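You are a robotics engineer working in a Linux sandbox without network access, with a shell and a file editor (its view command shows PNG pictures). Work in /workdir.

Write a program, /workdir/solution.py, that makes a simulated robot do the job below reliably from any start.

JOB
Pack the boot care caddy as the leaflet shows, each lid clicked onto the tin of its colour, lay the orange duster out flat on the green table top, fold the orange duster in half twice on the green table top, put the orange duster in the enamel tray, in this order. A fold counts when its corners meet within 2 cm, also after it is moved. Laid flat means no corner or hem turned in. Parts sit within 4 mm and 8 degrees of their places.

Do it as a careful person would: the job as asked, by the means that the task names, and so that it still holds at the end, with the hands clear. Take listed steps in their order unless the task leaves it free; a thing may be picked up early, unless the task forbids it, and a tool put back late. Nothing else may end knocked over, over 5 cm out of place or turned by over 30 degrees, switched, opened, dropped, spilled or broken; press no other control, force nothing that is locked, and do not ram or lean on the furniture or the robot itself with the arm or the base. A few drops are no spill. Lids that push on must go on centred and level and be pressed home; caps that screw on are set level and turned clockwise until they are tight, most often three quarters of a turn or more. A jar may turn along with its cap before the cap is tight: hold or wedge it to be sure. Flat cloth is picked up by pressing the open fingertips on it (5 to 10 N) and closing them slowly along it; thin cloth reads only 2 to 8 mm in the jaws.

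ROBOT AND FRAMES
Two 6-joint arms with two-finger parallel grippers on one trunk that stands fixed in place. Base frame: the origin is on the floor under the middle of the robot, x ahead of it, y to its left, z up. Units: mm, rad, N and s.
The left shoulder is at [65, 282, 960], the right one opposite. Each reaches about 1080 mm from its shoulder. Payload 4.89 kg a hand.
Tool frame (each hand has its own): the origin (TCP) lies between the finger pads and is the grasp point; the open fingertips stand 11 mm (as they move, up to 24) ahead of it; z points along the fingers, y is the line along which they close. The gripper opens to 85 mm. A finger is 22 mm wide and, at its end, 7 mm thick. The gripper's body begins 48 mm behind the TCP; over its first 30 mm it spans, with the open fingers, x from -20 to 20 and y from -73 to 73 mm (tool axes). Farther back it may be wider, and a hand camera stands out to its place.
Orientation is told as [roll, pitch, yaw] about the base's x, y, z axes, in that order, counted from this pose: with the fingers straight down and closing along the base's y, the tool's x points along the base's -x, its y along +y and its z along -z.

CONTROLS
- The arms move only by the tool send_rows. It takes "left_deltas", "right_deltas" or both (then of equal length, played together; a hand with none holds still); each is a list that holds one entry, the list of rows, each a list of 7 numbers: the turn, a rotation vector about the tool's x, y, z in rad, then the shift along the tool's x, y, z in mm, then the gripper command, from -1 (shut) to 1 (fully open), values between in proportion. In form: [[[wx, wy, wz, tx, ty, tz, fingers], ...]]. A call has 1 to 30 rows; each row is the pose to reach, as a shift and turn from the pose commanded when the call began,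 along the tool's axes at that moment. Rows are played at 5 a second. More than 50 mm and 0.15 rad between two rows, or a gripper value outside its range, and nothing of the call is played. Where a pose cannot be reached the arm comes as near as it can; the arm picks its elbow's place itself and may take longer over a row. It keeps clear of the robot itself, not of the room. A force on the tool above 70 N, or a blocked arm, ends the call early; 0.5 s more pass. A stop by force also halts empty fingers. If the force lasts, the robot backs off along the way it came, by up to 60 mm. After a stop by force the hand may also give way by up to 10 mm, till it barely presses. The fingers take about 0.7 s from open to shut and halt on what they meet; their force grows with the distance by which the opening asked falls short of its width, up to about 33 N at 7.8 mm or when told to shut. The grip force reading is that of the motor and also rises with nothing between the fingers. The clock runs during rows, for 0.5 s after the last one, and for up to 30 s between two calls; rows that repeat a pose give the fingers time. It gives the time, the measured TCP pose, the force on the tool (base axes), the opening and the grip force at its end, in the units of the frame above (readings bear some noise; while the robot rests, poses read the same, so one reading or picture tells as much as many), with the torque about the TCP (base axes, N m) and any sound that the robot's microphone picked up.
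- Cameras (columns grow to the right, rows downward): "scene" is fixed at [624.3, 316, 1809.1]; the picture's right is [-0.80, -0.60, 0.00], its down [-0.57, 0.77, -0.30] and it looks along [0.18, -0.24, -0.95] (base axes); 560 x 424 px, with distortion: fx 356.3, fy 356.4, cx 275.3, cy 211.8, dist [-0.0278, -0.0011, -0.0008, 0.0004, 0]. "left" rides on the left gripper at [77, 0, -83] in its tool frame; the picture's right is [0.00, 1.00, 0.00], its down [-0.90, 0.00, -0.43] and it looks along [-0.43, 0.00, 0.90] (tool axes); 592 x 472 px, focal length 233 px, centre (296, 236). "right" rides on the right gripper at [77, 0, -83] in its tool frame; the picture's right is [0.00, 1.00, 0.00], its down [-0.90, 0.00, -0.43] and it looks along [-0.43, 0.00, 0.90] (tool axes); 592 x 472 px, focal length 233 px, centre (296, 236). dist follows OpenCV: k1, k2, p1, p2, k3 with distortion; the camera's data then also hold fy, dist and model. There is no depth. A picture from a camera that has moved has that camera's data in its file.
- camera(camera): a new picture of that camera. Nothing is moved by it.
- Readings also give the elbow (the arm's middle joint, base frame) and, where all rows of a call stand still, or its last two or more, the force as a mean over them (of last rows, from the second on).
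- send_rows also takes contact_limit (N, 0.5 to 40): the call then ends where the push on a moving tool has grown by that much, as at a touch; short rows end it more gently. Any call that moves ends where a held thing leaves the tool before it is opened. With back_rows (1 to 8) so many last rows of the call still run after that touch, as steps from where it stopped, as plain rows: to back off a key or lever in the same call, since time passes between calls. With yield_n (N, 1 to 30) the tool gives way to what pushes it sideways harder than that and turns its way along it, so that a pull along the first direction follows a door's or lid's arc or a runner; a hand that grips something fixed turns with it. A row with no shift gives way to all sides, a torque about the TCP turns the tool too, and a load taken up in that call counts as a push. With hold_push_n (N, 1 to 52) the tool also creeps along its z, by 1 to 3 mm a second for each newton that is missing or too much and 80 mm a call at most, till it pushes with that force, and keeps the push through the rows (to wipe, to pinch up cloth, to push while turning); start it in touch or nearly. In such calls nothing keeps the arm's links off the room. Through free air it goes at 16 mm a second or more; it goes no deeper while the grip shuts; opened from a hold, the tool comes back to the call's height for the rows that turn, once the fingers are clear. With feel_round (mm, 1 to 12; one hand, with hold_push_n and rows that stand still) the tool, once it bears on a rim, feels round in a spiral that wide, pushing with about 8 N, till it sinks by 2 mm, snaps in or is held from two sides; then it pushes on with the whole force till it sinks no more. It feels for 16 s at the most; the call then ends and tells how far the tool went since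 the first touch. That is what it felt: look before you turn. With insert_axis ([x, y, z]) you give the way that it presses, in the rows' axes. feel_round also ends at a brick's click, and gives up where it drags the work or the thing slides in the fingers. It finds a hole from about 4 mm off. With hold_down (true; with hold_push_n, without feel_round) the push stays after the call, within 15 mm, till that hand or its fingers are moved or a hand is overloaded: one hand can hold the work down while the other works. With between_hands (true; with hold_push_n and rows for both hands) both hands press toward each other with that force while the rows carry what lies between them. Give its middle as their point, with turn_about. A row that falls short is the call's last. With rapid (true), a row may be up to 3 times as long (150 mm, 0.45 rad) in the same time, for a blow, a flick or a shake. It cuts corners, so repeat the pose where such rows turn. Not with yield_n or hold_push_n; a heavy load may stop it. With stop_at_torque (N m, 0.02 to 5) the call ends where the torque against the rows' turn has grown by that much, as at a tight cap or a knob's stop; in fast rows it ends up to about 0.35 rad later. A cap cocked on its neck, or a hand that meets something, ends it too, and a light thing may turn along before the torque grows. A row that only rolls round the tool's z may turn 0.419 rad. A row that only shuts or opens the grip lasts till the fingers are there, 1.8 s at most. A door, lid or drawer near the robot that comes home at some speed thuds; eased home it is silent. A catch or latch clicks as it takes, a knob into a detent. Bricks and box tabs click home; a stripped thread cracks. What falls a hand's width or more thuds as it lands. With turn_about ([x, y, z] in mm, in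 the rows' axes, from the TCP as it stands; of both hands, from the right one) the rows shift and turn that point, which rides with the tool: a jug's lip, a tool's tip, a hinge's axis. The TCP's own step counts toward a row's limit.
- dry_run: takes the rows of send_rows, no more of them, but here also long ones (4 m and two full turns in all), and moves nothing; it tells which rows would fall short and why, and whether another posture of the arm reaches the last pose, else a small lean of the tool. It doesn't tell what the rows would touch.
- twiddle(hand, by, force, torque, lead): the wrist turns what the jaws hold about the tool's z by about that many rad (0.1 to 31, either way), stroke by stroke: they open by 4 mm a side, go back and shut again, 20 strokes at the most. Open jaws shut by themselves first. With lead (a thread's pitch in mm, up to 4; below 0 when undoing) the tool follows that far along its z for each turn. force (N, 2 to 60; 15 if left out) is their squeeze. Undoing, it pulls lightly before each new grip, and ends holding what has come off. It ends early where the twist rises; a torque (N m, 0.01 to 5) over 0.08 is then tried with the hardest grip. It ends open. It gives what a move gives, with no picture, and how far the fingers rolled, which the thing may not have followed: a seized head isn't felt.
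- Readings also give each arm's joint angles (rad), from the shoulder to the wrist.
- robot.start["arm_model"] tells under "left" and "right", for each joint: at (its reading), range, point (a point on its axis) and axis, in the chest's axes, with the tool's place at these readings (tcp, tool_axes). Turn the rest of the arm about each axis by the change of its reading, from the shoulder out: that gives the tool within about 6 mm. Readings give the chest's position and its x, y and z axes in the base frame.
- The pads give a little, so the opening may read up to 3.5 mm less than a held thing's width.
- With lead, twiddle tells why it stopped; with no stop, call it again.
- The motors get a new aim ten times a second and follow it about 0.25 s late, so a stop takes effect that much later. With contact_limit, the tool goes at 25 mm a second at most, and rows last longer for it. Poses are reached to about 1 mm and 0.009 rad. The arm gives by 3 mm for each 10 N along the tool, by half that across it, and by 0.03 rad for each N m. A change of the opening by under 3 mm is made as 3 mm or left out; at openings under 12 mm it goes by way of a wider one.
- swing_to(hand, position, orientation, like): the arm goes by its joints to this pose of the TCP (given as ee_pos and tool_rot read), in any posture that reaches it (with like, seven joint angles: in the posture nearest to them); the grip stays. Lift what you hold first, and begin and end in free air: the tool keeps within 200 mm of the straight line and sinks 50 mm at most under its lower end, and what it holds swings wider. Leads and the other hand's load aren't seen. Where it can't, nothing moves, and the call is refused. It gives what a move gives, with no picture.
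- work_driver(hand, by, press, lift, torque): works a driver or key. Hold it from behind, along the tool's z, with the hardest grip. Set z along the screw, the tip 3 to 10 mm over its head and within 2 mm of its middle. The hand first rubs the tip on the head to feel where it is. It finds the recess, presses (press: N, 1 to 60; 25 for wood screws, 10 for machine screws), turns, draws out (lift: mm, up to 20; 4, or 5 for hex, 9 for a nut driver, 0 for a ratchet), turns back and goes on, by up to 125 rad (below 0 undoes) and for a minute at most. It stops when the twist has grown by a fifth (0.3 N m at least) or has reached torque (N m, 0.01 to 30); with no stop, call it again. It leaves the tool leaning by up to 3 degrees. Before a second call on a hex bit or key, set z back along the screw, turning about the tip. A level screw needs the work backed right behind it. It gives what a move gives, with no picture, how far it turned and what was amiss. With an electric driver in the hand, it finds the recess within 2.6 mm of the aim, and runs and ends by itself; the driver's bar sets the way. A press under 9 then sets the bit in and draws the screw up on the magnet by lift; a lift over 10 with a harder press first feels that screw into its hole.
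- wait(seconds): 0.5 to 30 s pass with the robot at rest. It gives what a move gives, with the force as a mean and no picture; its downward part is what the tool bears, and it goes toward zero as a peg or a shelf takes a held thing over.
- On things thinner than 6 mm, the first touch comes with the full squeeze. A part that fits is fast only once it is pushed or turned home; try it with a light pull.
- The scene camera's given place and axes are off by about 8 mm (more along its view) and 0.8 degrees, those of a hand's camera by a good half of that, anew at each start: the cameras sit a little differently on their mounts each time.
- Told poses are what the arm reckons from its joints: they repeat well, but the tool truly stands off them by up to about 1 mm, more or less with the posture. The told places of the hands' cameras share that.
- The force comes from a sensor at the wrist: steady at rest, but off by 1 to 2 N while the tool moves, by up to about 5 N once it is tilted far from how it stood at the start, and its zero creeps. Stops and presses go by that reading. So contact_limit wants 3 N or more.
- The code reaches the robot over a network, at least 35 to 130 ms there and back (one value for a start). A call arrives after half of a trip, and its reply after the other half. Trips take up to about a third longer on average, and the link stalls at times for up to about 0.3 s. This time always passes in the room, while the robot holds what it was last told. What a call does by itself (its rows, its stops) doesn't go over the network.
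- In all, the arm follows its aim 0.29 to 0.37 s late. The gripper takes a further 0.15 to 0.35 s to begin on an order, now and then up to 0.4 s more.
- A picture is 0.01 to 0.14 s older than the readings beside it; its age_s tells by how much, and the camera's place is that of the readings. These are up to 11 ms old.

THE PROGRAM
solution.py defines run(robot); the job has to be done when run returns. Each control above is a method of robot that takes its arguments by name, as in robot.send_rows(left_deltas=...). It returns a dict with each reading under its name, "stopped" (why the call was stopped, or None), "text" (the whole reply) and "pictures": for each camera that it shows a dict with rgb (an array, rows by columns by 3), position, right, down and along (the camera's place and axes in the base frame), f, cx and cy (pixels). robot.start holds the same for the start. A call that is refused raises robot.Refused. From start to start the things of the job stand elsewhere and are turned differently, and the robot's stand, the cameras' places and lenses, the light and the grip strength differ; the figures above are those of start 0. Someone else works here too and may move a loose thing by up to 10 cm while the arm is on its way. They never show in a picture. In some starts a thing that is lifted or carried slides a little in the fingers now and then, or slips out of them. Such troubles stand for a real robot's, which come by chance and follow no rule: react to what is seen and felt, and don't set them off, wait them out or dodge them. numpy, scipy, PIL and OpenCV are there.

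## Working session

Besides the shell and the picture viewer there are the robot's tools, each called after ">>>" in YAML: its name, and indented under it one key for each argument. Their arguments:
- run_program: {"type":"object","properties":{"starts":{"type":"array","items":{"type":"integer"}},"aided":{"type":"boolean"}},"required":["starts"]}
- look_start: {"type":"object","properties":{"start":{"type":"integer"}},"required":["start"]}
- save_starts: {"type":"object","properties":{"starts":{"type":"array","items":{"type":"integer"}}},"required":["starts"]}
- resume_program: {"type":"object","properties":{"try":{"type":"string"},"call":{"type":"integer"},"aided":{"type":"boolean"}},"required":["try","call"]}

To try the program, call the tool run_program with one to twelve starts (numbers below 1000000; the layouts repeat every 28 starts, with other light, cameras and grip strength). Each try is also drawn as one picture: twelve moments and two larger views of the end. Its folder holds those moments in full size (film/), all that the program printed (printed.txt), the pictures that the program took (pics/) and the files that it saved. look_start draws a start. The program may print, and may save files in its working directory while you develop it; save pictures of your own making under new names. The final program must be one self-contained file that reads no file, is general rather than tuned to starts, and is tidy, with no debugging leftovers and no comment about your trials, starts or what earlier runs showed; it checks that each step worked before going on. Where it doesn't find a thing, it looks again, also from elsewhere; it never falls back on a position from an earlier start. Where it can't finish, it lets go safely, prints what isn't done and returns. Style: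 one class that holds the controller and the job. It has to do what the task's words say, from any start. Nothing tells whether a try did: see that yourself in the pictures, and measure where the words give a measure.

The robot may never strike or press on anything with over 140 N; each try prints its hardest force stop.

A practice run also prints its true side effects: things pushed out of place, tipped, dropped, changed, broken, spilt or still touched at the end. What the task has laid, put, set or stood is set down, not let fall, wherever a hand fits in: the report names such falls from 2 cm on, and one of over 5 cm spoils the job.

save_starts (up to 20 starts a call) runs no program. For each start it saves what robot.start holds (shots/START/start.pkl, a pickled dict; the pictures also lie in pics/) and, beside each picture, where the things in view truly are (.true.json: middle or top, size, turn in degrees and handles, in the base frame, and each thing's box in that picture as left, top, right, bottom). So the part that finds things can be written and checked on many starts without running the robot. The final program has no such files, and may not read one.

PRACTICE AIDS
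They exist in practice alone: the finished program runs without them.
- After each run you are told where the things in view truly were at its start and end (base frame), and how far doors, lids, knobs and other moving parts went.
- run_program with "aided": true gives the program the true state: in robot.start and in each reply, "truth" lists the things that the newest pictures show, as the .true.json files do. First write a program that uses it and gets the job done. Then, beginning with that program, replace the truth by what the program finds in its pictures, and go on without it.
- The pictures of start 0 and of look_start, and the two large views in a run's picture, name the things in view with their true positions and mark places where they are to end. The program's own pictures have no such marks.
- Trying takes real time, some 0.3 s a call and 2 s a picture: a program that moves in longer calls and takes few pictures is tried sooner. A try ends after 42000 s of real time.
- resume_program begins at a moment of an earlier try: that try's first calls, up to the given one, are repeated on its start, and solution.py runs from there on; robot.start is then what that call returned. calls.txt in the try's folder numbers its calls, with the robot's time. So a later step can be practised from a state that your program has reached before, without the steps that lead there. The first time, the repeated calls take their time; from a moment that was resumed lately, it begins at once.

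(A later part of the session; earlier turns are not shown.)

>>> run_program:
  starts: [400,401,403,405,407,408,410,412,414,416,418,419]
  aided: true

```text
start 400: the program ran to its end; ended at 797 s after 398 calls; force stops 0; side effects: none; picture: runs/094_start400/film.png
truly, at the start (base frame, mm): boot care caddy middle [949.0, 327.0, 753.0], turned 96.0 degrees; black polish tin middle [633.0, 337.0, 757.0], turned -168.0 degrees; red polish tin middle [725.0, 346.0, 757.0], turned -70.0 degrees; green polish tin middle [735.0, 449.0, 757.0], turned -96.0 degrees; black shoe brush middle [743.0, 214.0, 757.0], turned -82.0 degrees; yellow shoe brush middle [837.0, 425.0, 757.0], turned -105.0 degrees; leather oil bottle middle [737.0, 108.0, 777.0], turned 158.0 degrees; black tin lid middle [657.0, 263.0, 746.0], turned -90.0 degrees; red tin lid middle [652.0, 445.0, 746.0], turned -78.0 degrees; green tin lid middle [670.0, 185.0, 746.0], turned 5.0 degrees; orange duster middle [934.0, -309.0, 762.0], its own corners [[1014.0, -253.0, 749.0], [1022.0, -307.0, 744.0], [833.0, -292.0, 741.0], [912.0, -195.0, 745.0]], 30% lying open; green table top top [850.0, -210.0, 740.0], turned -90.0 degrees; tray top [721.0, -296.0, 744.0], turned -94.0 degrees; enamel tray middle [721.0, -296.0, 752.0], turned -94.0 degrees
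truly, at the end (base frame, mm): boot care caddy middle [949.0, 327.0, 753.0], turned 96.0 degrees; black polish tin middle [936.0, 233.0, 769.0], turned -155.0 degrees; black shoe brush middle [990.0, 268.0, 769.0], turned 96.0 degrees; yellow shoe brush middle [978.0, 394.0, 769.0], turned -85.0 degrees; leather oil bottle middle [917.0, 427.0, 789.0], turned -117.0 degrees; black tin lid middle [936.0, 233.0, 783.0], turned -54.0 degrees; red tin lid middle [930.0, 301.0, 783.0], turned -127.0 degrees; green tin lid middle [923.0, 369.0, 783.0], turned -19.0 degrees; orange duster middle [715.0, -302.0, 748.0], its own corners [[637.0, -360.0, 751.0], [636.0, -360.0, 748.0], [641.0, -362.0, 747.0], [641.0, -361.0, 745.0]], 26% lying open; green table top top [850.0, -210.0, 740.0], turned -90.0 degrees; tray top [721.0, -296.0, 744.0], turned -94.0 degrees; enamel tray middle [721.0, -296.0, 752.0], turned -94.0 degrees; end collar middle [790.0, -675.0, 866.0], turned -90.0 degrees
The job is done.

start 401: the program ran to its end; ended at 1096 s after 512 calls; force stops 0; side effects: none; picture: runs/094_start401/film.png
truly, at the start (base frame, mm): boot care caddy middle [966.0, 296.0, 753.0], turned -71.0 degrees; black polish tin middle [720.0, 298.0, 757.0], turned -60.0 degrees; red polish tin middle [745.0, 210.0, 757.0], turned -71.0 degrees; green polish tin middle [687.0, 50.0, 757.0], turned 33.0 degrees; black shoe brush middle [826.0, 170.0, 757.0], turned -74.0 degrees; yellow shoe brush middle [798.0, 374.0, 757.0], turned -176.0 degrees; leather oil bottle middle [880.0, -17.0, 777.0], turned -180.0 degrees; black tin lid middle [659.0, 206.0, 746.0], turned -90.0 degrees; red tin lid middle [652.0, 397.0, 746.0], turned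 -96.0 degrees; green tin lid middle [628.0, 301.0, 746.0], turned 80.0 degrees; orange duster middle [943.0, -376.0, 764.0], its own corners [[1001.0, -310.0, 744.0], [1025.0, -358.0, 745.0], [859.0, -373.0, 759.0], [884.0, -282.0, 746.0]], 28% lying open; green table top top [850.0, -260.0, 740.0], turned -90.0 degrees; tray top [737.0, -313.0, 744.0], turned -79.0 degrees; enamel tray middle [737.0, -313.0, 752.0], turned -79.0 degrees
truly, at the end (base frame, mm): boot care caddy middle [969.0, 296.0, 753.0], turned -70.0 degrees; black polish tin middle [960.0, 390.0, 769.0], turned -58.0 degrees; red polish tin middle [981.0, 327.0, 769.0], turned -58.0 degrees; green polish tin middle [1006.0, 262.0, 769.0], turned 47.0 degrees; black shoe brush middle [917.0, 341.0, 769.0], turned -71.0 degrees; yellow shoe brush middle [959.0, 224.0, 769.0], turned 110.0 degrees; leather oil bottle middle [1024.0, 207.0, 789.0], turned 170.0 degrees; black tin lid middle [960.0, 390.0, 783.0], turned -89.0 degrees; red tin lid middle [981.0, 327.0, 783.0], turned -130.0 degrees; green tin lid middle [1006.0, 262.0, 783.0], turned 58.0 degrees; orange duster middle [729.0, -324.0, 749.0], its own corners [[672.0, -398.0, 757.0], [672.0, -399.0, 756.0], [677.0, -406.0, 755.0], [676.0, -411.0, 745.0]], 27% lying open; green table top top [850.0, -260.0, 740.0], turned -90.0 degrees; tray top [737.0, -313.0, 744.0], turned -79.0 degrees; enamel tray middle [737.0, -313.0, 752.0], turned -79.0 degrees
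The job is done.

start 403: the program ran to its end; ended at 774 s after 370 calls; force stops 0; side effects: none; picture: runs/094_start403/film.png
truly, at the start (base frame, mm): boot care caddy middle [917.0, 186.0, 753.0], turned -92.0 degrees; black polish tin middle [770.0, -9.0, 757.0], turned -104.0 degrees; red polish tin middle [668.0, 138.0, 757.0], turned -89.0 degrees; green polish tin middle [753.0, 159.0, 757.0], turned -52.0 degrees; black shoe brush middle [785.0, 323.0, 757.0], turned 172.0 degrees; yellow shoe brush middle [803.0, 402.0, 757.0], turned -33.0 degrees; leather oil bottle middle [649.0, -71.0, 777.0], turned -125.0 degrees; black tin lid middle [649.0, 217.0, 746.0], turned -9.0 degrees; red tin lid middle [648.0, 374.0, 746.0], turned -104.0 degrees; green tin lid middle [659.0, 293.0, 746.0], turned -90.0 degrees; orange duster middle [939.0, -324.0, 765.0], its own corners [[1007.0, -254.0, 744.0], [1018.0, -316.0, 749.0], [845.0, -329.0, 741.0], [915.0, -247.0, 748.0]], 25% lying open; green table top top [850.0, -260.0, 740.0], turned -90.0 degrees; tray top [739.0, -307.0, 744.0], turned -99.0 degrees; enamel tray middle [739.0, -307.0, 752.0], turned -99.0 degrees
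truly, at the end (base frame, mm): boot care caddy middle [957.0, 186.0, 753.0], turned -90.0 degrees; black polish tin middle [980.0, 279.0, 769.0], turned -75.0 degrees; red polish tin middle [980.0, 210.0, 769.0], turned -83.0 degrees; green polish tin middle [979.0, 143.0, 769.0], turned -46.0 degrees; black shoe brush middle [923.0, 246.0, 769.0], turned 90.0 degrees; yellow shoe brush middle [922.0, 123.0, 769.0], turned -90.0 degrees; leather oil bottle middle [979.0, 83.0, 789.0], turned -166.0 degrees; black tin lid middle [980.0, 279.0, 783.0], turned -39.0 degrees; red tin lid middle [980.0, 210.0, 783.0], turned -122.0 degrees; green tin lid middle [979.0, 143.0, 783.0], turned -132.0 degrees; orange duster middle [732.0, -310.0, 748.0], its own corners [[653.0, -367.0, 750.0], [652.0, -367.0, 748.0], [653.0, -368.0, 747.0], [653.0, -369.0, 745.0]], 27% lying open; green table top top [850.0, -260.0, 740.0], turned -90.0 degrees; tray top [739.0, -307.0, 744.0], turned -99.0 degrees; enamel tray middle [739.0, -307.0, 752.0], turned -99.0 degrees
The job is done.

start 405: the program ran to its end; ended at 1386 s after 662 calls; force stops 0; side effects: none; picture: runs/094_start405/film.png
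truly, at the start (base frame, mm): boot care caddy middle [950.0, 309.0, 753.0], turned 76.0 degrees; black polish tin middle [739.0, 356.0, 757.0], turned -89.0 degrees; red polish tin middle [731.0, 253.0, 757.0], turned -117.0 degrees; green polish tin middle [732.0, 428.0, 757.0], turned 4.0 degrees; black shoe brush middle [810.0, 273.0, 757.0], turned 73.0 degrees; yellow shoe brush middle [824.0, 428.0, 757.0], turned -83.0 degrees; leather oil bottle middle [766.0, 38.0, 777.0], turned -145.0 degrees; black tin lid middle [648.0, 254.0, 746.0], turned 81.0 degrees; red tin lid middle [655.0, 366.0, 746.0], turned -81.0 degrees; green tin lid middle [861.0, 40.0, 746.0], turned -58.0 degrees; orange duster middle [942.0, -294.0, 763.0], its own corners [[988.0, -219.0, 757.0], [1025.0, -271.0, 749.0], [842.0, -317.0, 741.0], [896.0, -195.0, 745.0]], 28% lying open; green table top top [850.0, -210.0, 740.0], turned -90.0 degrees; tray top [727.0, -242.0, 744.0], turned -91.0 degrees; enamel tray middle [727.0, -242.0, 752.0], turned -91.0 degrees
truly, at the end (base frame, mm): boot care caddy middle [951.0, 309.0, 753.0], turned 76.0 degrees; black polish tin middle [907.0, 225.0, 769.0], turned -60.0 degrees; black shoe brush middle [971.0, 242.0, 769.0], turned 77.0 degrees; yellow shoe brush middle [999.0, 362.0, 769.0], turned -104.0 degrees; leather oil bottle middle [954.0, 413.0, 789.0], turned -66.0 degrees; black tin lid middle [907.0, 225.0, 783.0], turned 74.0 degrees; red tin lid middle [924.0, 291.0, 783.0], turned -64.0 degrees; green tin lid middle [939.0, 356.0, 783.0], turned -5.0 degrees; orange duster middle [720.0, -252.0, 750.0], its own corners [[645.0, -316.0, 752.0], [645.0, -314.0, 747.0], [645.0, -318.0, 745.0], [650.0, -312.0, 760.0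]], 26% lying open; green table top top [850.0, -210.0, 740.0], turned -90.0 degrees; tray top [727.0, -242.0, 744.0], turned -91.0 degrees; enamel tray middle [727.0, -242.0, 752.0], turned -91.0 degrees; roller wing nut middle [790.0, -675.0, 883.0], turned -90.0 degrees; end collar middle [790.0, -675.0, 866.0], turned -90.0 degrees
The job is done.

start 407: the program ran to its end; ended at 881 s after 419 calls; force stops 0; side effects: none; picture: runs/094_start407/film.png
truly, at the start (base frame, mm): boot care caddy middle [933.0, 289.0, 753.0], turned -93.0 degrees; black polish tin middle [742.0, 292.0, 757.0], turned -83.0 degrees; red polish tin middle [729.0, -8.0, 757.0], turned -81.0 degrees; green polish tin middle [739.0, 406.0, 757.0], turned -92.0 degrees; black shoe brush middle [815.0, 225.0, 757.0], turned -95.0 degrees; yellow shoe brush middle [832.0, 344.0, 757.0], turned -91.0 degrees; leather oil bottle middle [646.0, -24.0, 777.0], turned -79.0 degrees; black tin lid middle [676.0, 108.0, 746.0], turned -2.0 degrees; red tin lid middle [633.0, 396.0, 746.0], turned 173.0 degrees; green tin lid middle [623.0, 238.0, 746.0], turned -97.0 degrees; orange duster middle [942.0, -343.0, 764.0], its own corners [[1014.0, -277.0, 744.0], [1023.0, -350.0, 754.0], [845.0, -333.0, 764.0], [917.0, -237.0, 747.0]], 28% lying open; green table top top [850.0, -260.0, 740.0], turned -90.0 degrees; tray top [747.0, -314.0, 744.0], turned -87.0 degrees; enamel tray middle [747.0, -314.0, 752.0], turned -87.0 degrees
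truly, at the end (base frame, mm): boot care caddy middle [933.0, 289.0, 753.0], turned -93.0 degrees; red polish tin middle [957.0, 312.0, 769.0], turned -54.0 degrees; green polish tin middle [952.0, 243.0, 769.0], turned -102.0 degrees; black shoe brush middle [901.0, 351.0, 769.0], turned -93.0 degrees; yellow shoe brush middle [895.0, 228.0, 769.0], turned 87.0 degrees; leather oil bottle middle [948.0, 186.0, 789.0], turned -123.0 degrees; black tin lid middle [961.0, 379.0, 783.0], turned 13.0 degrees; red tin lid middle [957.0, 312.0, 783.0], turned -160.0 degrees; green tin lid middle [952.0, 243.0, 783.0], turned -62.0 degrees; orange duster middle [736.0, -323.0, 748.0], its own corners [[668.0, -390.0, 746.0], [670.0, -394.0, 745.0], [668.0, -391.0, 751.0], [667.0, -392.0, 747.0]], 27% lying open; green table top top [850.0, -260.0, 740.0], turned -90.0 degrees; tray top [747.0, -314.0, 744.0], turned -87.0 degrees; enamel tray middle [747.0, -314.0, 752.0], turned -87.0 degrees
The job is done.

start 408: the program ran to its end; ended at 1048 s after 495 calls; force stops 0; side effects: none; picture: runs/094_start408/film.png
truly, at the start (base frame, mm): boot care caddy middle [390.0, 502.0, 753.0], turned 174.0 degrees; black polish tin middle [329.0, 377.0, 757.0], turned -131.0 degrees; red polish tin middle [705.0, 268.0, 757.0], turned -172.0 degrees; green polish tin middle [361.0, 247.0, 757.0], turned -103.0 degrees; black shoe brush middle [572.0, 257.0, 757.0], turned 99.0 degrees; yellow shoe brush middle [359.0, 309.0, 757.0], turned -3.0 degrees; leather oil bottle middle [648.0, 386.0, 777.0], turned -17.0 degrees; black tin lid middle [447.0, 171.0, 746.0], turned -31.0 degrees; red tin lid middle [318.0, 157.0, 746.0], turned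 13.0 degrees; green tin lid middle [472.0, 321.0, 746.0], turned -122.0 degrees; orange duster middle [1020.0, 445.0, 762.0], its own corners [[944.0, 520.0, 744.0], [1028.0, 547.0, 751.0], [1024.0, 371.0, 762.0], [937.0, 374.0, 745.0]], 25% lying open; green table top top [960.0, 350.0, 740.0], turned 0.0 degrees; tray top [923.0, 227.0, 744.0], turned 7.0 degrees; leaflet middle [495.0, 684.0, 873.0], turned 0.0 degrees
truly, at the end (base frame, mm): boot care caddy middle [390.0, 502.0, 753.0], turned 174.0 degrees; black polish tin middle [479.0, 470.0, 769.0], turned -137.0 degrees; red polish tin middle [412.0, 477.0, 769.0], turned -144.0 degrees; green polish tin middle [344.0, 484.0, 769.0], turned -2.0 degrees; black shoe brush middle [457.0, 531.0, 769.0], turned 174.0 degrees; yellow shoe brush middle [333.0, 544.0, 769.0], turned -6.0 degrees; leather oil bottle middle [285.0, 490.0, 789.0], turned -11.0 degrees; black tin lid middle [479.0, 470.0, 783.0], turned 11.0 degrees; red tin lid middle [412.0, 477.0, 783.0], turned 67.0 degrees; green tin lid middle [344.0, 484.0, 783.0], turned -81.0 degrees; orange duster middle [914.0, 214.0, 749.0], its own corners [[848.0, 138.0, 746.0], [851.0, 144.0, 748.0], [851.0, 144.0, 754.0], [844.0, 141.0, 745.0]], 27% lying open; green table top top [960.0, 350.0, 740.0], turned 0.0 degrees; tray top [924.0, 227.0, 744.0], turned 7.0 degrees; leaflet middle [495.0, 684.0, 873.0], turned 0.0 degrees
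The job is done.

start 410: the program ran to its end; ended at 945 s after 462 calls; force stops 0; side effects: none; picture: runs/094_start410/film.png
truly, at the start (base frame, mm): boot care caddy middle [959.0, 300.0, 753.0], turned 64.0 degrees; black polish tin middle [821.0, 14.0, 757.0], turned -177.0 degrees; red polish tin middle [738.0, 238.0, 757.0], turned 167.0 degrees; green polish tin middle [735.0, 379.0, 757.0], turned -81.0 degrees; black shoe brush middle [805.0, 175.0, 757.0], turned 80.0 degrees; yellow shoe brush middle [802.0, 345.0, 757.0], turned -89.0 degrees; leather oil bottle middle [743.0, 133.0, 777.0], turned 137.0 degrees; black tin lid middle [643.0, 196.0, 746.0], turned -95.0 degrees; red tin lid middle [658.0, 398.0, 746.0], turned -174.0 degrees; green tin lid middle [651.0, 290.0, 746.0], turned -112.0 degrees; orange duster middle [953.0, -384.0, 764.0], its own corners [[1015.0, -311.0, 748.0], [1034.0, -368.0, 748.0], [854.0, -382.0, 741.0], [922.0, -303.0, 744.0]], 24% lying open; green table top top [850.0, -260.0, 740.0], turned -90.0 degrees; tray top [731.0, -315.0, 744.0], turned -78.0 degrees; enamel tray middle [731.0, -315.0, 752.0], turned -78.0 degrees
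truly, at the end (base frame, mm): boot care caddy middle [961.0, 301.0, 753.0], turned 64.0 degrees; black polish tin middle [902.0, 227.0, 769.0], turned -161.0 degrees; red polish tin middle [930.0, 289.0, 769.0], turned 171.0 degrees; green polish tin middle [960.0, 351.0, 769.0], turned -90.0 degrees; black shoe brush middle [966.0, 228.0, 769.0], turned 64.0 degrees; yellow shoe brush middle [1021.0, 341.0, 769.0], turned -117.0 degrees; leather oil bottle middle [987.0, 403.0, 789.0], turned -171.0 degrees; black tin lid middle [902.0, 227.0, 783.0], turned -79.0 degrees; red tin lid middle [930.0, 289.0, 783.0], turned -171.0 degrees; green tin lid middle [960.0, 351.0, 783.0], turned -96.0 degrees; orange duster middle [727.0, -327.0, 750.0], its own corners [[671.0, -404.0, 758.0], [666.0, -402.0, 753.0], [667.0, -404.0, 750.0], [667.0, -406.0, 748.0]], 26% lying open; green table top top [850.0, -260.0, 740.0], turned -90.0 degrees; tray top [731.0, -315.0, 744.0], turned -78.0 degrees; enamel tray middle [731.0, -315.0, 752.0], turned -78.0 degrees
The job is done.

start 412: the program ran to its end; ended at 1015 s after 468 calls; force stops 0; side effects: none; picture: runs/094_start412/film.png
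truly, at the start (base frame, mm): boot care caddy middle [971.0, 286.0, 753.0], turned 82.0 degrees; black polish tin middle [734.0, 263.0, 757.0], turned -73.0 degrees; red polish tin middle [763.0, 48.0, 757.0], turned 172.0 degrees; green polish tin middle [686.0, 384.0, 757.0], turned -74.0 degrees; black shoe brush middle [803.0, 239.0, 757.0], turned -90.0 degrees; yellow shoe brush middle [769.0, 367.0, 757.0], turned -111.0 degrees; leather oil bottle middle [847.0, 134.0, 777.0], turned 37.0 degrees; black tin lid middle [655.0, 204.0, 746.0], turned -99.0 degrees; red tin lid middle [665.0, 76.0, 746.0], turned -41.0 degrees; green tin lid middle [650.0, 289.0, 746.0], turned -92.0 degrees; orange duster middle [958.0, -383.0, 764.0], its own corners [[1010.0, -306.0, 749.0], [1031.0, -382.0, 756.0], [844.0, -390.0, 741.0], [924.0, -281.0, 745.0]], 28% lying open; green table top top [850.0, -260.0, 740.0], turned -90.0 degrees; tray top [713.0, -315.0, 744.0], turned -88.0 degrees; enamel tray middle [713.0, -315.0, 752.0], turned -88.0 degrees
truly, at the end (base frame, mm): boot care caddy middle [972.0, 286.0, 753.0], turned 82.0 degrees; black polish tin middle [938.0, 198.0, 769.0], turned -76.0 degrees; red polish tin middle [946.0, 265.0, 769.0], turned -167.0 degrees; black shoe brush middle [996.0, 218.0, 769.0], turned 82.0 degrees; yellow shoe brush middle [1016.0, 343.0, 769.0], turned -98.0 degrees; leather oil bottle middle [965.0, 390.0, 789.0], turned 107.0 degrees; black tin lid middle [938.0, 198.0, 783.0], turned -89.0 degrees; red tin lid middle [946.0, 265.0, 783.0], turned 17.0 degrees; green tin lid middle [957.0, 332.0, 783.0], turned -58.0 degrees; orange duster middle [704.0, -327.0, 751.0], its own corners [[638.0, -402.0, 745.0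], [643.0, -396.0, 751.0], [638.0, -398.0, 750.0], [639.0, -397.0, 748.0]], 25% lying open; green table top top [850.0, -260.0, 740.0], turned -90.0 degrees; tray top [713.0, -315.0, 744.0], turned -88.0 degrees; enamel tray middle [713.0, -315.0, 752.0], turned -88.0 degrees
The job is done.

start 414: the program ran to its end; ended at 407 s after 206 calls; force stops 0; side effects: none; picture: runs/094_start414/film.png
truly, at the start (base frame, mm): boot care caddy middle [951.0, 247.0, 753.0], turned 68.0 degrees; black polish tin middle [743.0, 303.0, 757.0], turned -90.0 degrees; red polish tin middle [746.0, 233.0, 757.0], turned -81.0 degrees; green polish tin middle [751.0, 378.0, 757.0], turned -86.0 degrees; black shoe brush middle [807.0, 214.0, 757.0], turned -92.0 degrees; yellow shoe brush middle [813.0, 342.0, 757.0], turned -88.0 degrees; leather oil bottle middle [809.0, 110.0, 777.0], turned -35.0 degrees; black tin lid middle [668.0, 231.0, 746.0], turned -3.0 degrees; red tin lid middle [673.0, 340.0, 746.0], turned -177.0 degrees; green tin lid middle [720.0, 117.0, 746.0], turned -6.0 degrees; orange duster middle [942.0, -341.0, 762.0], its own corners [[1003.0, -264.0, 747.0], [1028.0, -331.0, 749.0], [842.0, -332.0, 741.0], [905.0, -250.0, 744.0]], 26% lying open; green table top top [850.0, -260.0, 740.0], turned -90.0 degrees; tray top [719.0, -243.0, 744.0], turned -82.0 degrees; enamel tray middle [719.0, -243.0, 752.0], turned -82.0 degrees; roller wing nut middle [790.0, -725.0, 883.0], turned -90.0 degrees
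truly, at the end (base frame, mm): boot care caddy middle [951.0, 247.0, 753.0], turned 68.0 degrees; black polish tin middle [743.0, 303.0, 757.0], turned -90.0 degrees; red polish tin middle [746.0, 233.0, 757.0], turned -81.0 degrees; green polish tin middle [751.0, 378.0, 757.0], turned -86.0 degrees; black shoe brush middle [807.0, 214.0, 757.0], turned -92.0 degrees; yellow shoe brush middle [813.0, 342.0, 757.0], turned -88.0 degrees; leather oil bottle middle [809.0, 110.0, 777.0], turned -35.0 degrees; black tin lid middle [668.0, 231.0, 746.0], turned -3.0 degrees; red tin lid middle [673.0, 340.0, 746.0], turned -177.0 degrees; green tin lid middle [720.0, 117.0, 746.0], turned -6.0 degrees; orange duster middle [942.0, -341.0, 762.0], its own corners [[1003.0, -264.0, 747.0], [1028.0, -331.0, 749.0], [842.0, -332.0, 741.0], [905.0, -250.0, 744.0]], 26% lying open; green table top top [850.0, -260.0, 740.0], turned -90.0 degrees; tray top [719.0, -243.0, 744.0], turned -82.0 degrees; enamel tray middle [719.0, -243.0, 752.0], turned -82.0 degrees
Not done: pack the caddy, lay the duster flat, fold it once, fold it again, put it in the tray

start 416: the program ran to its end; ended at 832 s after 397 calls; force stops 0; side effects: none; picture: runs/094_start416/film.png
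truly, at the start (base frame, mm): boot care caddy middle [979.0, 297.0, 753.0], turned 106.0 degrees; black polish tin middle [748.0, 321.0, 757.0], turned 94.0 degrees; red polish tin middle [829.0, 10.0, 757.0], turned 95.0 degrees; green polish tin middle [738.0, 426.0, 757.0], turned 54.0 degrees; black shoe brush middle [774.0, 139.0, 757.0], turned 19.0 degrees; yellow shoe brush middle [849.0, 264.0, 757.0], turned -99.0 degrees; leather oil bottle middle [857.0, 110.0, 777.0], turned 168.0 degrees; black tin lid middle [636.0, 167.0, 746.0], turned 133.0 degrees; red tin lid middle [643.0, 361.0, 746.0], turned -80.0 degrees; green tin lid middle [640.0, 272.0, 746.0], turned -177.0 degrees; orange duster middle [948.0, -381.0, 762.0], its own corners [[1019.0, -314.0, 744.0], [1040.0, -382.0, 747.0], [845.0, -397.0, 741.0], [926.0, -295.0, 744.0]], 28% lying open; green table top top [850.0, -260.0, 740.0], turned -90.0 degrees; tray top [732.0, -331.0, 744.0], turned -99.0 degrees; enamel tray middle [732.0, -331.0, 752.0], turned -99.0 degrees
truly, at the end (base frame, mm): boot care caddy middle [980.0, 297.0, 753.0], turned 106.0 degrees; black polish tin middle [983.0, 202.0, 769.0], turned 92.0 degrees; red polish tin middle [966.0, 267.0, 769.0], turned 116.0 degrees; green polish tin middle [948.0, 332.0, 769.0], turned 41.0 degrees; black shoe brush middle [1030.0, 246.0, 769.0], turned -74.0 degrees; yellow shoe brush middle [997.0, 366.0, 769.0], turned -74.0 degrees; leather oil bottle middle [930.0, 391.0, 789.0], turned 130.0 degrees; black tin lid middle [983.0, 202.0, 783.0], turned 131.0 degrees; red tin lid middle [966.0, 267.0, 783.0], turned -119.0 degrees; green tin lid middle [948.0, 332.0, 783.0], turned 156.0 degrees; orange duster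 middle [728.0, -322.0, 749.0], its own corners [[650.0, -379.0, 747.0], [652.0, -378.0, 749.0], [650.0, -388.0, 745.0], [645.0, -362.0, 746.0]], 27% lying open; green table top top [850.0, -260.0, 740.0], turned -90.0 degrees; tray top [732.0, -331.0, 744.0], turned -99.0 degrees; enamel tray middle [732.0, -331.0, 752.0], turned -99.0 degrees
The job is done.

start 418: the program ran to its end; ended at 947 s after 455 calls; force stops 0; side effects: none; picture: runs/094_start418/film.png
truly, at the start (base frame, mm): boot care caddy middle [447.0, 510.0, 753.0], turned -149.0 degrees; black polish tin middle [256.0, 471.0, 757.0], turned 92.0 degrees; red polish tin middle [417.0, 298.0, 757.0], turned 1.0 degrees; green polish tin middle [250.0, 324.0, 757.0], turned -26.0 degrees; black shoe brush middle [545.0, 334.0, 757.0], turned 164.0 degrees; yellow shoe brush middle [367.0, 368.0, 757.0], turned 179.0 degrees; leather oil bottle middle [335.0, 318.0, 777.0], turned 123.0 degrees; black tin lid middle [524.0, 222.0, 746.0], turned 120.0 degrees; red tin lid middle [269.0, 226.0, 746.0], turned 165.0 degrees; green tin lid middle [410.0, 211.0, 746.0], turned 18.0 degrees; orange duster middle [970.0, 499.0, 764.0], its own corners [[906.0, 569.0, 744.0], [968.0, 591.0, 744.0], [960.0, 415.0, 760.0], [877.0, 482.0, 744.0]], 26% lying open; green table top top [910.0, 400.0, 740.0], turned 0.0 degrees; tray top [957.0, 314.0, 744.0], turned 0.0 degrees; leaflet middle [445.0, 734.0, 873.0], turned 0.0 degrees
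truly, at the end (base frame, mm): boot care caddy middle [443.0, 556.0, 753.0], turned -164.0 degrees; black shoe brush middle [495.0, 606.0, 769.0], turned -164.0 degrees; yellow shoe brush middle [375.0, 572.0, 769.0], turned -163.0 degrees; black tin lid middle [537.0, 560.0, 783.0], turned 147.0 degrees; red tin lid middle [472.0, 542.0, 783.0], turned -166.0 degrees; green tin lid middle [406.0, 523.0, 783.0], turned 48.0 degrees; orange duster middle [952.0, 301.0, 748.0], its own corners [[885.0, 230.0, 747.0], [879.0, 233.0, 748.0], [876.0, 239.0, 750.0], [887.0, 230.0, 745.0]], 26% lying open; green table top top [910.0, 400.0, 740.0], turned 0.0 degrees; tray top [957.0, 314.0, 744.0], turned 0.0 degrees; leaflet middle [445.0, 740.0, 873.0], turned 1.0 degrees
The job is done.

start 419: the program ran to its end; ended at 817 s after 423 calls; force stops 0; side effects: none; picture: runs/094_start419/film.png
truly, at the start (base frame, mm): boot care caddy middle [917.0, 233.0, 753.0], turned -90.0 degrees; black polish tin middle [768.0, -29.0, 757.0], turned 169.0 degrees; red polish tin middle [740.0, 207.0, 757.0], turned -159.0 degrees; green polish tin middle [735.0, 313.0, 757.0], turned 91.0 degrees; black shoe brush middle [773.0, 71.0, 757.0], turned -56.0 degrees; yellow shoe brush middle [820.0, 317.0, 757.0], turned -83.0 degrees; leather oil bottle middle [1016.0, 191.0, 777.0], turned 70.0 degrees; black tin lid middle [683.0, 118.0, 746.0], turned -80.0 degrees; red tin lid middle [654.0, 345.0, 746.0], turned -91.0 degrees; green tin lid middle [662.0, 243.0, 746.0], turned -94.0 degrees; orange duster middle [942.0, -393.0, 763.0], its own corners [[1008.0, -317.0, 750.0], [1019.0, -372.0, 747.0], [852.0, -397.0, 741.0], [883.0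, -293.0, 744.0]], 29% lying open; green table top top [850.0, -310.0, 740.0], turned -90.0 degrees; tray top [725.0, -390.0, 744.0], turned -91.0 degrees; enamel tray middle [725.0, -390.0, 752.0], turned -91.0 degrees
truly, at the end (base frame, mm): boot care caddy middle [918.0, 233.0, 753.0], turned -90.0 degrees; black polish tin middle [941.0, 325.0, 769.0], turned -166.0 degrees; red polish tin middle [940.0, 256.0, 769.0], turned -154.0 degrees; green polish tin middle [941.0, 189.0, 769.0], turned 88.0 degrees; black shoe brush middle [883.0, 299.0, 776.0], turned 90.0 degrees; yellow shoe brush middle [884.0, 170.0, 769.0], turned -90.0 degrees; leather oil bottle middle [940.0, 131.0, 789.0], turned -10.0 degrees; black tin lid middle [941.0, 325.0, 783.0], turned -63.0 degrees; red tin lid middle [940.0, 256.0, 783.0], turned -134.0 degrees; green tin lid middle [941.0, 189.0, 783.0], turned -134.0 degrees; orange duster middle [719.0, -398.0, 748.0], its own corners [[642.0, -462.0, 748.0], [652.0, -464.0, 747.0], [649.0, -465.0, 745.0], [647.0, -459.0, 752.0]], 27% lying open; green table top top [850.0, -310.0, 740.0], turned -90.0 degrees; tray top [725.0, -391.0, 744.0], turned -91.0 degrees; enamel tray middle [725.0, -391.0, 752.0], turned -91.0 degrees
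The job is done.
```

```bash
cd /workdir; cut -c1-200 runs/094_start414/dbg.txt | head -60; echo ...; tail -8 runs/094_start414/dbg.txt | cut -c1-200; echo; grep -n "black brush" runs/094_start419/dbg.txt | cut -c1-230
```

```text
151 t=223 r=243 TOOK black tin None False
157 t=235 r=257 STRAY black tin 0 1 tilt 0 z 0.0 in caddy [-20.9 216.5  17. ]
157 t=235 r=257 LOCATE 0.31 None None
163 t=255 r=278 STRAY black tin 0 1 tilt 0 z 0.0 in caddy [-20.9 216.5  17. ]
163 t=255 r=278 LOCATE 0.28 None None
169 t=275 r=298 STRAY black tin 0 1 tilt 0 z 0.0 in caddy [-20.9 216.5  17. ]
169 t=275 r=298 LOCATE 0.13 None None
175 t=295 r=317 STRAY black tin 0 1 tilt 0 z 0.0 in caddy [-20.9 216.5  17. ]
175 t=295 r=317 LOCATE 0.35 None None
181 t=316 r=337 STRAY black tin 0 1 tilt 0 z 0.0 in caddy [-20.9 216.5  17. ]
181 t=316 r=337 LOCATE 0.15 None None
187 t=335 r=356 STRAY black tin 0 1 tilt 0 z 0.0 in caddy [-20.9 216.5  17. ]
187 t=335 r=356 LOCATE 0.28 None None
193 t=356 r=376 STRAY black tin 0 1 tilt 0 z 0.0 in caddy [-20.9 216.5  17. ]
193 t=356 r=376 LOCATE 0.18 None None
199 t=376 r=397 STRAY black tin 0 1 tilt 0 z 0.0 in caddy [-20.9 216.5  17. ]
199 t=376 r=397 LOCATE -0.00 None None
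205 t=396 r=416 STRAY black tin 0 1 tilt 0 z 0.0 in caddy [-20.9 216.5  17. ]
205 t=396 r=416 LOCATE -0.02 None None
...
187 t=335 r=356 STRAY black tin 0 1 tilt 0 z 0.0 in caddy [-20.9 216.5  17. ]
187 t=335 r=356 LOCATE 0.28 None None
193 t=356 r=376 STRAY black tin 0 1 tilt 0 z 0.0 in caddy [-20.9 216.5  17. ]
193 t=356 r=376 LOCATE 0.18 None None
199 t=376 r=397 STRAY black tin 0 1 tilt 0 z 0.0 in caddy [-20.9 216.5  17. ]
199 t=376 r=397 LOCATE -0.00 None None
205 t=396 r=416 STRAY black tin 0 1 tilt 0 z 0.0 in caddy [-20.9 216.5  17. ]
205 t=396 r=416 LOCATE -0.02 None None

46:119 t=187 r=205 TOOK black brush pitch 0 hold [ 0.   0.  43.4] room 57.0 5.5 roll 0.0 w 28.1 err [ 0.9 -0.2  0. ] yaw -0.0 tilt 0.0/0 @119
49:122 t=192 r=209  SITS black brush e 0.35 s 0.76 shown 1.00 col 0.10 d [-3.2  2.9  0. ] err [ 61.7 128.2  -2. ] yaw 73.8 tilt 0.0/19 @122
51:124 t=195 r=211  SITS black brush e 0.30 s 0.77 shown 1.00 col 0.04 d [-1.8  0.5  0. ] err [ 61.6 127.6  -2. ] yaw 73.9 tilt 0.0/19 @124
53:126 t=199 r=214  SITS black brush e 0.32 s 0.76 shown 1.00 col 0.05 d [-2.  -0.7  0. ] err [ 61.3 128.   -2. ] yaw 73.9 tilt 0.0/19 @126
54:133 t=210 r=223 TOOK black brush pitch 0 hold [ 0.   0.  43.4] room 22.1 5.5 roll 0.0 w 27.5 err [ -1.    0.1 -14. ] yaw 0.6 tilt 0.0/20 @133
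55:135 t=213 r=227  inhand black brush e 0.71 s 0.50 d [2.4 0.3 0. ] 0.0 | e 0.31 s 0.95 d [ -8.9   0.1 -13.1] -21.9 | exp err [  0.6  -1.  -14.1] yaw 0.5 tilt 0.1/20 @135
57:138 t=217 r=230 touch black brush [ 0.3 -0.6 -0.4] F [-0.2  0.6 -0.4] w 27.5
59:142 t=223 r=234  SITS black brush e 0.61 s 0.83 shown 1.00 col 1.00 d [0.4 2.8 0. ] err [ 0.6 -4.  -7. ] yaw -0.1 tilt 0.0/9 @142
```

```bash
cd /workdir; cat src/d_survey.py src/e_caddy.py
```

```text
    # ---------------------------------------------------------------- looking round

    def look(self, camera):
        return self.prepare(camera, self.robot.camera(camera=camera)["pictures"][camera])

    def look_at(self, hand, target, distance, twist=0.0, opening=None):
        """Takes a picture of a place from above, with the hand twisted so far from the arm's heading."""
        bearing = self.posture(hand, (target, tool_axes(0)))[1]
        outward = spin(bearing)[:, 1]
        for lean in np.radians(np.arange(0, 60, 4)):
            axes = turn(-lean * outward) @ tool_axes(bearing + twist)
            pose = target - axes @ (distance * np.array([-0.17, 0, 0.985]) + LENS), axes
            pose = raised(pose, max(TABLE + 135 - pose[0][2], 0))
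            if self.reaches(hand, pose, 5):
                break
        while self.table and self.room(pose, 85, {}) < 25:
            pose = pose[0] - 10 * self.table.axes[:, 1], pose[1]
        self.travel(hand, pose, TABLE + 135, opening=opening, settle=2)
        return self.look(hand)

    def bare_table(self, views, places):
        """Where any of the views shows the green of the table."""
        bare = np.zeros(places.shape[:2], bool)
        for view in views:
            tone, shown = self.plan_view(view, places, TABLE)
            green = shown & (self.likeness(tone, "table") > 0.8)
            bare |= ndimage.binary_opening(green, iterations=2)
        return bare

    def map_table(self, views):
        """Finds the table top as a rectangle, its second axis pointing to the back, where the caddy stands."""
        places = self.grid((700, 0), 900, 5)
        labels, count = ndimage.label(ndimage.binary_closing(self.bare_table(views, places), iterations=2))
        if not count:
            return
        spots = places[labels == 1 + np.argmax(np.bincount(labels.ravel())[1:])]
        _, (first, second), degrees = cv2.minAreaRect(spots.astype(np.float32))
        axes = spin(np.radians(degrees + 90 * (second > first)))
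        middle = np.median(spots, 0)
        behind = self.things[CADDY][0][:2] - middle if CADDY in self.things else middle
        axes = axes @ spin(np.pi * (behind @ axes[:2, 1] < 0))
        low, high = np.percentile(spots @ axes[:2, :2], (0.05, 99.95), axis=0)
        if CADDY in self.things:
            low[1] = np.percentile(spots @ axes[:2, 1], 0.7)
            high[1] = low[1] + TABLE_DEPTH
        self.table = SimpleNamespace(axes=axes, low=low, high=high, back=high[1])

    def on_table(self, place, margin=0):
        if self.table is None:
            return True
        local = (place @ self.table.axes)[:2]
        return bool(np.all(local > self.table.low - margin) and np.all(local < self.table.high + margin))

    def calibrate(self, hand, sightings):
        """Finds how a hand's camera sits on its mount from things that it saw from several sides."""
        groups = []
        for name, fit in sightings:
            group = next((g for g in groups if g[0] == name and np.linalg.norm(g[1][0].pose[0] - fit.pose[0]) < 22
                          and (name != CADDY or g[1][0].pose[1][:, 0] @ fit.pose[1][:, 0] > 0.99)), None)
            if group:
                group[1].append(fit)
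            else:
                groups.append((name, [fit]))

        def misfit(values):
            errors = [values[:3] / 20, values[3:6] / 0.04]
            for (name, fits), (dx, dy, yaw) in zip(groups, values[6:].reshape(-1, 3)):
                errors.append([0.01 * yaw])
                for fit in fits:
                    axes = spin(yaw) @ fits[0].pose[1] if name == CADDY else fit.pose[1]
                    points = fits[0].pose[0] + (dx, dy, 0) + fit.local @ axes.T
                    pixels = self.project(fit.view, points, self.camera_pose(fit.view, values[:6]))
                    errors.append(fit.trust * np.sum((pixels - fit.pixels) * fit.normals, 1))
            return np.concatenate(errors)

        start = np.concatenate([self.mount.get(hand, np.zeros(6)), np.zeros(3 * len(groups))])
        for scale in (2.0, 0.4):
            start = least_squares(misfit, start, loss="cauchy", f_scale=scale, x_scale="jac", max_nfev=15).x
        self.mount[hand] = start[:6]
        self.calibrated.add(hand)

    def find_caddy(self, views):
        """Goes to look at the likeliest places of the caddy until it is seen well."""
        guesses = [guess for view in views for guess in self.guess_blocks(view, CADDY, (700, 0), 700)
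                   if self.on_table(guess[1])]
        places = [guess[1] for guess in sorted(guesses, key=lambda guess: -guess[0])]
        tried = []
        for place in places[:6] + self.table_spots():
            if any(np.linalg.norm(place - other) < 90 for other in tried):
                continue
            tried.append(place)
            hand = "left" if place[1] > 0 else "right"
            view = self.look_at(hand, place, 290, opening=85)
            fits = []
            for depth in (0, -7, 7, -14, 14, -21, 21):
                self.mount[hand] = np.array([0, 0, depth, 0, 0, 0], float)
                self.aim(view)
                fits += [(fit, self.mount[hand]) for fit in self.detect(view, [CADDY], place, 300).values()]
                if fits and fits[-1][0].merit > 0.9:
                    break
            fit, self.mount[hand] = max(fits, key=lambda pair: pair[0].merit, default=(None, np.zeros(6)))
            self.aim(view)
            if fit and fit.merit > 0.68:
                self.things[CADDY] = fit.pose
                return view
        return None

    def table_spots(self):
        """Places from which the table within the arms' reach can be searched."""
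        spots = [at((x, y), TABLE) for y in range(-600, 700, 200) for x in range(350, 1000, 200)]
        return [spot for spot in spots if self.on_table(spot, 30)]

    def survey(self):
        """Finds the table, the caddy and its parts, and calibrates the camera of the hand that packs."""
        views = [self.prepare(camera, picture) for camera, picture in self.state["pictures"].items()]
        self.map_table(views)
        first = self.find_caddy(views)
        if first is None:
            return False
        hand = self.packer = "left" if self.things[CADDY][0][1] > 0 else "right"
        self.park(OTHER[hand])
        views.append(first)
        self.map_table(views)
        along, backward = self.table.axes[:, 0], self.table.axes[:, 1]
        caddy = self.things[CADDY][0]
        front = caddy + backward * (self.table.low[1] + 150 - caddy @ backward)
        inward = along * np.sign((self.table.low[0] + self.table.high[0]) / 2 - caddy @ along)
        for shift, twist in ((0, 1.4), (230, 0.0), (100, -1.4)):
            views.append(self.look_at(hand, front + shift * inward, 270, twist))
        self.map_table(views)
        own = [view for view in views if view.camera == hand]
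        for _ in range(2):
            sightings = []
            for view in own:
                self.aim(view)
                sightings += self.detect(view, [CADDY, *SEATS], front + 100 * inward + 80 * backward, 400).items()
            self.calibrate(hand, [(name, fit) for name, fit in sightings
                                  if shape_of(name) in ("caddy", "lid", "tin") and fit.merit > 0.65])
        for name, fit in sorted(sightings, key=lambda sighting: sighting[1].merit * sighting[1].shown):
            self.things[name] = fit.pose
        for name in SEATS:
            if name not in self.things:
                self.search(name)
        return True

    def update(self, view, centre, reach, wanted):
        """Brings the places of the loose parts up to date from a view; tells whether it shows the wanted one."""
        found = self.detect(view, [name for name in SEATS if name not in self.packed], centre, reach)
        for name, fit in found.items():
            if fit.shown > 0.7 if name == wanted else fit.shown > 0.9 and fit.merit > 0.75:
                self.things[name] = fit.pose
        return wanted in found and found[wanted].shown > 0.7

    def search(self, name):
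        """Looks over the table for a part, beginning where it or the caddy was last seen."""
        last = self.things.pop(name, self.things[CADDY])[0]
        spots = sorted(self.table_spots(), key=lambda spot: np.linalg.norm(spot - last))
        for spot in [at(last, TABLE)] + spots[:8]:
            if self.update(self.look_at(self.packer, spot, 270, opening=85), spot, 300, name):
                return True
        return False

    # ---------------------------------------------------------------- packing the caddy

    def seat(self, name):
        return compose(self.things[CADDY], (np.array(SEATS[name], float), np.eye(3)))

    @staticmethod
    def hold(shape, pitch, shift):
        """The tool's pose in the frame of a part that it grips at this pitch, so far from its middle."""
        axes = tool_axes(0, pitch)
        tip = np.array([shift + 6 * np.tan(pitch), 0, GRIP_HEIGHT[shape] + 11 * abs(np.sin(pitch))])
        return tip - fingertip(2 * SIZE[shape][1]) * axes[:, 2], axes

    def best_turn(self, name, pose, hold, spare, lift, rolls=(0,)):
        """The turn of a part about its upright axis, and its roll, that suit the hand best at this pose."""
        hand, shape = self.packer, shape_of(name)
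        others = {other: place for other, place in self.things.items() if other != name}
        best = None
        for yaw in np.radians(np.arange(0, 360, 180 if shape == "brush" else 12)):
            for roll in rolls:
                twist = spin(yaw) @ turn((roll, 0, 0))
                tool = compose((pose[0], pose[1] @ twist), hold)
                if self.reaches(hand, tool, 3) and self.reaches(hand, raised(tool, lift), 3):
                    room = self.room(tool, 2 * SIZE[shape][1] + spare, others)
                    cost = (160 * abs(roll) + 1.5 * abs(self.posture(hand, tool)[2])
                            - 0.4 * min(room, 15) - 5 * min(room - 1.5, 0))
                    if best is None or cost < best.cost:
                        best = SimpleNamespace(cost=cost, twist=twist, roll=roll, room=room, tool=tool)
                    break
        return best

    def plan(self, name):
        """Chooses how to hold a part so that the hand reaches, and has room at, both ends of its way."""
        shape = shape_of(name)
        rolls = np.radians(sorted(np.arange(-18, 19, 1.5), key=abs)) if shape == "brush" else (0,)
        pitches = np.radians(sorted(np.arange(-30, 31, 5), key=abs))
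        best = None
        for pitch, shift in itertools.product(pitches, (0, -12, 12, -24, 24) if shape == "brush" else (0,)):
            cost = 20 * abs(pitch) + 0.1 * abs(shift)
            if best and cost - 10 > best.cost:
                continue
            hold = self.hold(shape, pitch, shift)
            put = self.best_turn(name, self.seat(name), hold, 5, 28, rolls)
            take = put and self.best_turn(name, self.things[name], hold, 12, 40, rolls[:13])
            if take and (best is None or cost + put.cost + take.cost < best.cost):
                best = SimpleNamespace(cost=cost + put.cost + take.cost, hold=hold, put=put, take=take)
        return best

    def take(self, name):
        """Picks a part up from the table; gives the plan by which it is held."""
        hand, shape = self.packer, shape_of(name)
        width, height = 2 * SIZE[shape][1], SIZE[shape][2]
        for _ in range(4):
            if name not in self.things and not self.search(name):
                return None
            plan, before = self.plan(name), self.things[name]
            if plan is None:
                return None
            opening = width + np.clip(8 + plan.take.room, 7, 16)
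            over = raised(plan.take.tool, 92 - GRIP_HEIGHT[shape])
            self.travel(hand, over, over[0][2], opening=opening, settle=2)
            if not self.update(self.look(hand), before[0], 170, name):
                self.search(name)
                continue
            plan = self.plan(name)
            if plan is None or np.linalg.norm(self.things[name][0] - before[0]) > 25:
                continue
            tool = plan.take.tool
            opening = width + np.clip(8 + plan.take.room, 7, 16)
            self.travel(hand, raised(tool, max(height, 34) + 8 - GRIP_HEIGHT[shape]), over[0][2] - 3,
                        opening=opening, settle=1)
            if not self.move(hand, tool, contact_limit=5):
                self.grip(hand, 0)
                if abs(self.width(hand) - width + 0.5) < 3:
                    return plan
                self.grip(hand, opening)
            self.move(hand, raised(self.pose(hand), 80))
        return None

    def holds(self, name):
        return abs(self.width(self.packer) - 2 * SIZE[shape_of(name)][1] + 0.5) < 4

    def carry_height(self, name, goal):
        """The level of a carried part's foot that takes it and the hand over all that stands on its way."""
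        start, level = self.pose(self.packer)[0], TABLE + 62
        for other, (position, _) in self.things.items():
            gap = min(np.linalg.norm((start + share * (goal - start) - position)[:2]) for share in np.linspace(0, 1, 30))
            if other != name and gap < 130:
                level = max(level, position[2] + SIZE[shape_of(other)][2] + 12)
        return level

    def see_in_hand(self, view, name, held):
        """Where a held part sits in the tool's frame, as it may have slid or tipped between the pads."""
        tool = self.pose(self.packer)
        expected = compose(tool, held)
        lengthwise, closing, upright = expected[1].T

        def shift(direction, size):
            return (*size * direction, 0, 0, 0)

        def tip(size):
            return (*np.cross(upright * SIZE[shape_of(name)][2], size * closing), *size * closing)

        firm = self.fit(view, name, expected, [shift(lengthwise, 2.5)], slight=[shift(closing, 2)])
        loose = [self.fit(view, name, expected, [shift(lengthwise, size), shift(upright, size), tip(0.03 * size)],
                          slight=[shift(closing, 2)]) for size in (3, 7, 14)]
        fit = min(filter(None, loose), key=lambda fit: fit.error, default=None)
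        self.dbg_hand(name, view, firm, fit, expected)  #DBG
        if firm and (fit is None or firm.error < fit.error + (0.35 if name == "black brush" else 0.15)):
            fit = firm
        return compose(invert(tool), fit.pose) if fit and fit.support > 0.6 else None

    def see_caddy(self, view, others):
        """Brings the caddy's pose up to date from a view; tells how far it had moved."""
        before = self.things[CADDY]
        fit = self.fit(view, CADDY, before, self.level_freedoms("caddy", 6), others)
        if not fit or fit.support < 0.7:
            fit = self.detect(view, [CADDY], before[0], 260).get(CADDY)
        self.dbg_caddy(view, fit)  #DBG
        if not fit or fit.support < 0.7:
            return None
        self.things[CADDY] = fit.pose
        self.things.update({name: self.seat(name) for name in self.packed})
        return np.linalg.norm(fit.pose[0] - before[0]) + 100 * np.linalg.norm(fit.pose[1][:, 0] - before[1][:, 0])

    def over_seat(self, name, plan, held, height):
        """The tool pose that has a held part's foot so high over its seat, as upright as the arm can make it."""
        position, axes = self.seat(name)
        planned = axes @ plan.put.twist @ plan.hold[1]
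        tipped = Rotation.from_matrix(axes @ plan.put.twist @ held[1].T @ planned.T).as_rotvec()
        for share in (1, 0.75, 0.5, 0.25, 0) if np.linalg.norm(tipped) > 0.05 else (0,):
            tool = turn(share * tipped) @ planned
            pose = position - tool @ held[0], tool
            if self.reaches(self.packer, raised(pose, 20)):
                break
        return raised(pose, height)

    def sight_seat(self, name, plan, held):
        """Hovers over a part's seat until the caddy is seen to stand still; gives how the part is held."""
        hand = self.packer
        for attempt in range(5):
            seat = self.seat(name)[0]
            over = self.over_seat(name, plan, held, TABLE + 62 - seat[2])
            level = self.carry_height(name, seat) + plan.hold[0][2]
            self.travel(hand, over, level, settle=2)
            for rise in (0, 70, 160):
                if rise:
                    self.move(hand, raised(over, rise), settle=2)
                if not self.holds(name):
                    return None
                view = self.look(hand)
                held = held if rise else self.see_in_hand(view, name, held) or held
                others = {other: pose for other, pose in self.things.items() if other != CADDY}
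                moved = self.see_caddy(view, {**others, name: compose(self.pose(hand), held)})
                if moved is not None:
                    break
            if moved is None or moved < 12:
                break
        return held

    def set_in(self, name, plan, held, insist):
        """Lowers a part held so into its seat; if it insists, it feels for the seat where the part meets the rim."""
        hand, home = self.packer, self.over_seat(name, plan, held, 0)
        depth = 8 if shape_of(name) == "lid" else 14

        def proud():
            return self.pose(hand)[0][2] - home[0][2] > depth / 2

        for _ in range(2):
            self.move(hand, raised(home, depth + 4 + 14 * abs(plan.put.roll)), settle=1)
        self.move(hand, raised(home, -3), contact_limit=6)
        self.dbg('touch', name, self.pose(hand)[0] - home[0])  #DBG
        if insist and proud() and self.holds(name):
            self.press(hand, 10, 3)
            self.dbg('pushed', name, self.pose(hand)[0] - home[0])  #DBG
        if insist and proud() and self.holds(name):
            self.press(hand, 12, 5, feel_round=5)
            self.dbg('felt', name, self.pose(hand)[0] - home[0])  #DBG
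            self.move(hand, raised(self.pose(hand), home[0][2] - 3 - self.pose(hand)[0][2]), contact_limit=6)
            self.dbg('touch', name, self.pose(hand)[0] - home[0])  #DBG
        if proud():
            self.move(hand, raised(self.pose(hand), 8))
        return not proud()

    def put(self, name, plan):
        """Carries the held part to its seat, sets it in and lets go. A part that seems to have slid in the fingers
        is first tried as it was taken, and one that will not go in is set back on the table."""
        hand, shape = self.packer, shape_of(name)
        held = taken = invert(plan.hold)
        origin = self.things.pop(name)
        for attempt in range(3):
            held = self.sight_seat(name, plan, held)
            if held is None:
                self.things[name] = at(self.pose(hand)[0], TABLE), origin[1]
                return False
            slid = np.linalg.norm(held[0] - taken[0])
            guesses = [(held, True)]
            if slid > 2.5 and not attempt:
                guesses = [(taken, False), (held, True)] if slid < 10 else [(taken, True)]
            seated = any(self.set_in(name, plan, *guess) for guess in guesses)
            if seated:
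                break
        else:
            self.things[name], above = origin, raised(plan.take.tool, 20)
            self.travel(hand, above, self.carry_height(name, origin[0]) + plan.hold[0][2], settle=1)
            self.move(hand, raised(above, -30), contact_limit=5)
        self.grip(hand, 2 * SIZE[shape][1] + np.clip(3 + plan.put.room, 5, 10))
        self.move(hand, raised(self.pose(hand), 30 if shape == "lid" else 60))
        return seated

    def click(self, name, plan):
        """Presses a lid home on its tin with the shut fingertips."""
        hand, axes = self.packer, self.over_seat(name, plan, invert(plan.hold), 0)[1]
        lowest = fingertip(0) * axes[:, 2] - 9 * np.clip(10 * axes[2, 0], -1, 1) * axes[:, 0]
        top = self.seat(name)[0] + SIZE["lid"][2] * UP - lowest, axes
        self.move(hand, raised(top, 25), opening=0, settle=3)
        self.move(hand, raised(top, -3), contact_limit=5)
        self.dbg('on lid', name, self.pose(hand)[0] - top[0])  #DBG
        for _ in range(2):
            if not self.snapped():
                self.press(hand, 52, 8)
                self.dbg('pressed', name, self.pose(hand)[0] - top[0])  #DBG
        self.move(hand, raised(top, 50))
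        return self.snapped()

    def snapped(self):
        return any("snap" in sound or "click" in sound for sound in self.heard)

    def sits(self, name):
        """Looks whether a part stands in its seat, from other sides if the first leaves doubt."""
        others = {other: pose for other, pose in self.things.items() if other != CADDY}
        edges, colour = {"tin": (0.85, 0.3), "lid": (0.85, 0.7), "brush": (0.65, 0.9), "bottle": (0.5, 0.7)}[shape_of(name)]
        for twist in (0.0, 0.9, -0.9):
            view = self.look_at(self.packer, self.seat(name)[0] + 20 * UP, 190, twist, opening=85)
            self.see_caddy(view, {**others, name: self.seat(name)})
            seat = self.seat(name)
            fit = self.fit(view, name, seat, self.level_freedoms(shape_of(name), 2), others)
            self.dbg_sits(name, view, fit, others)  #DBG
            if (fit and fit.support > edges and np.linalg.norm(fit.pose[0] - seat[0]) < 5
                    and self.colour_match(view, name, fit.pose, others) > colour):
                return True
        return False

    def pack(self, name):
        """Packs one part and tells whether it did. One that was felt to go in but is not seen there counts
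        as packed only if it is nowhere on the table."""
        felt = False
        for _ in range(9):
            last = self.things.get(name, self.things[CADDY])[0]
            plan = self.take(name)
            self.dbg_plan(name, plan)  #DBG
            if not plan and not self.retrieve(name, last):
                if not felt:
                    return False
                print(f"The {name} went into its seat but could not be made out there.")
                break
            self.heard.clear()
            felt = plan and (self.put(name, plan) or self.sits(name))
            if felt and shape_of(name) == "lid":
                felt = self.click(name, plan) or self.click(name, plan)
            if felt and self.sits(name):
                break
        else:
            return False
        self.packed.append(name)
        self.things[name] = self.seat(name)
        return True
```

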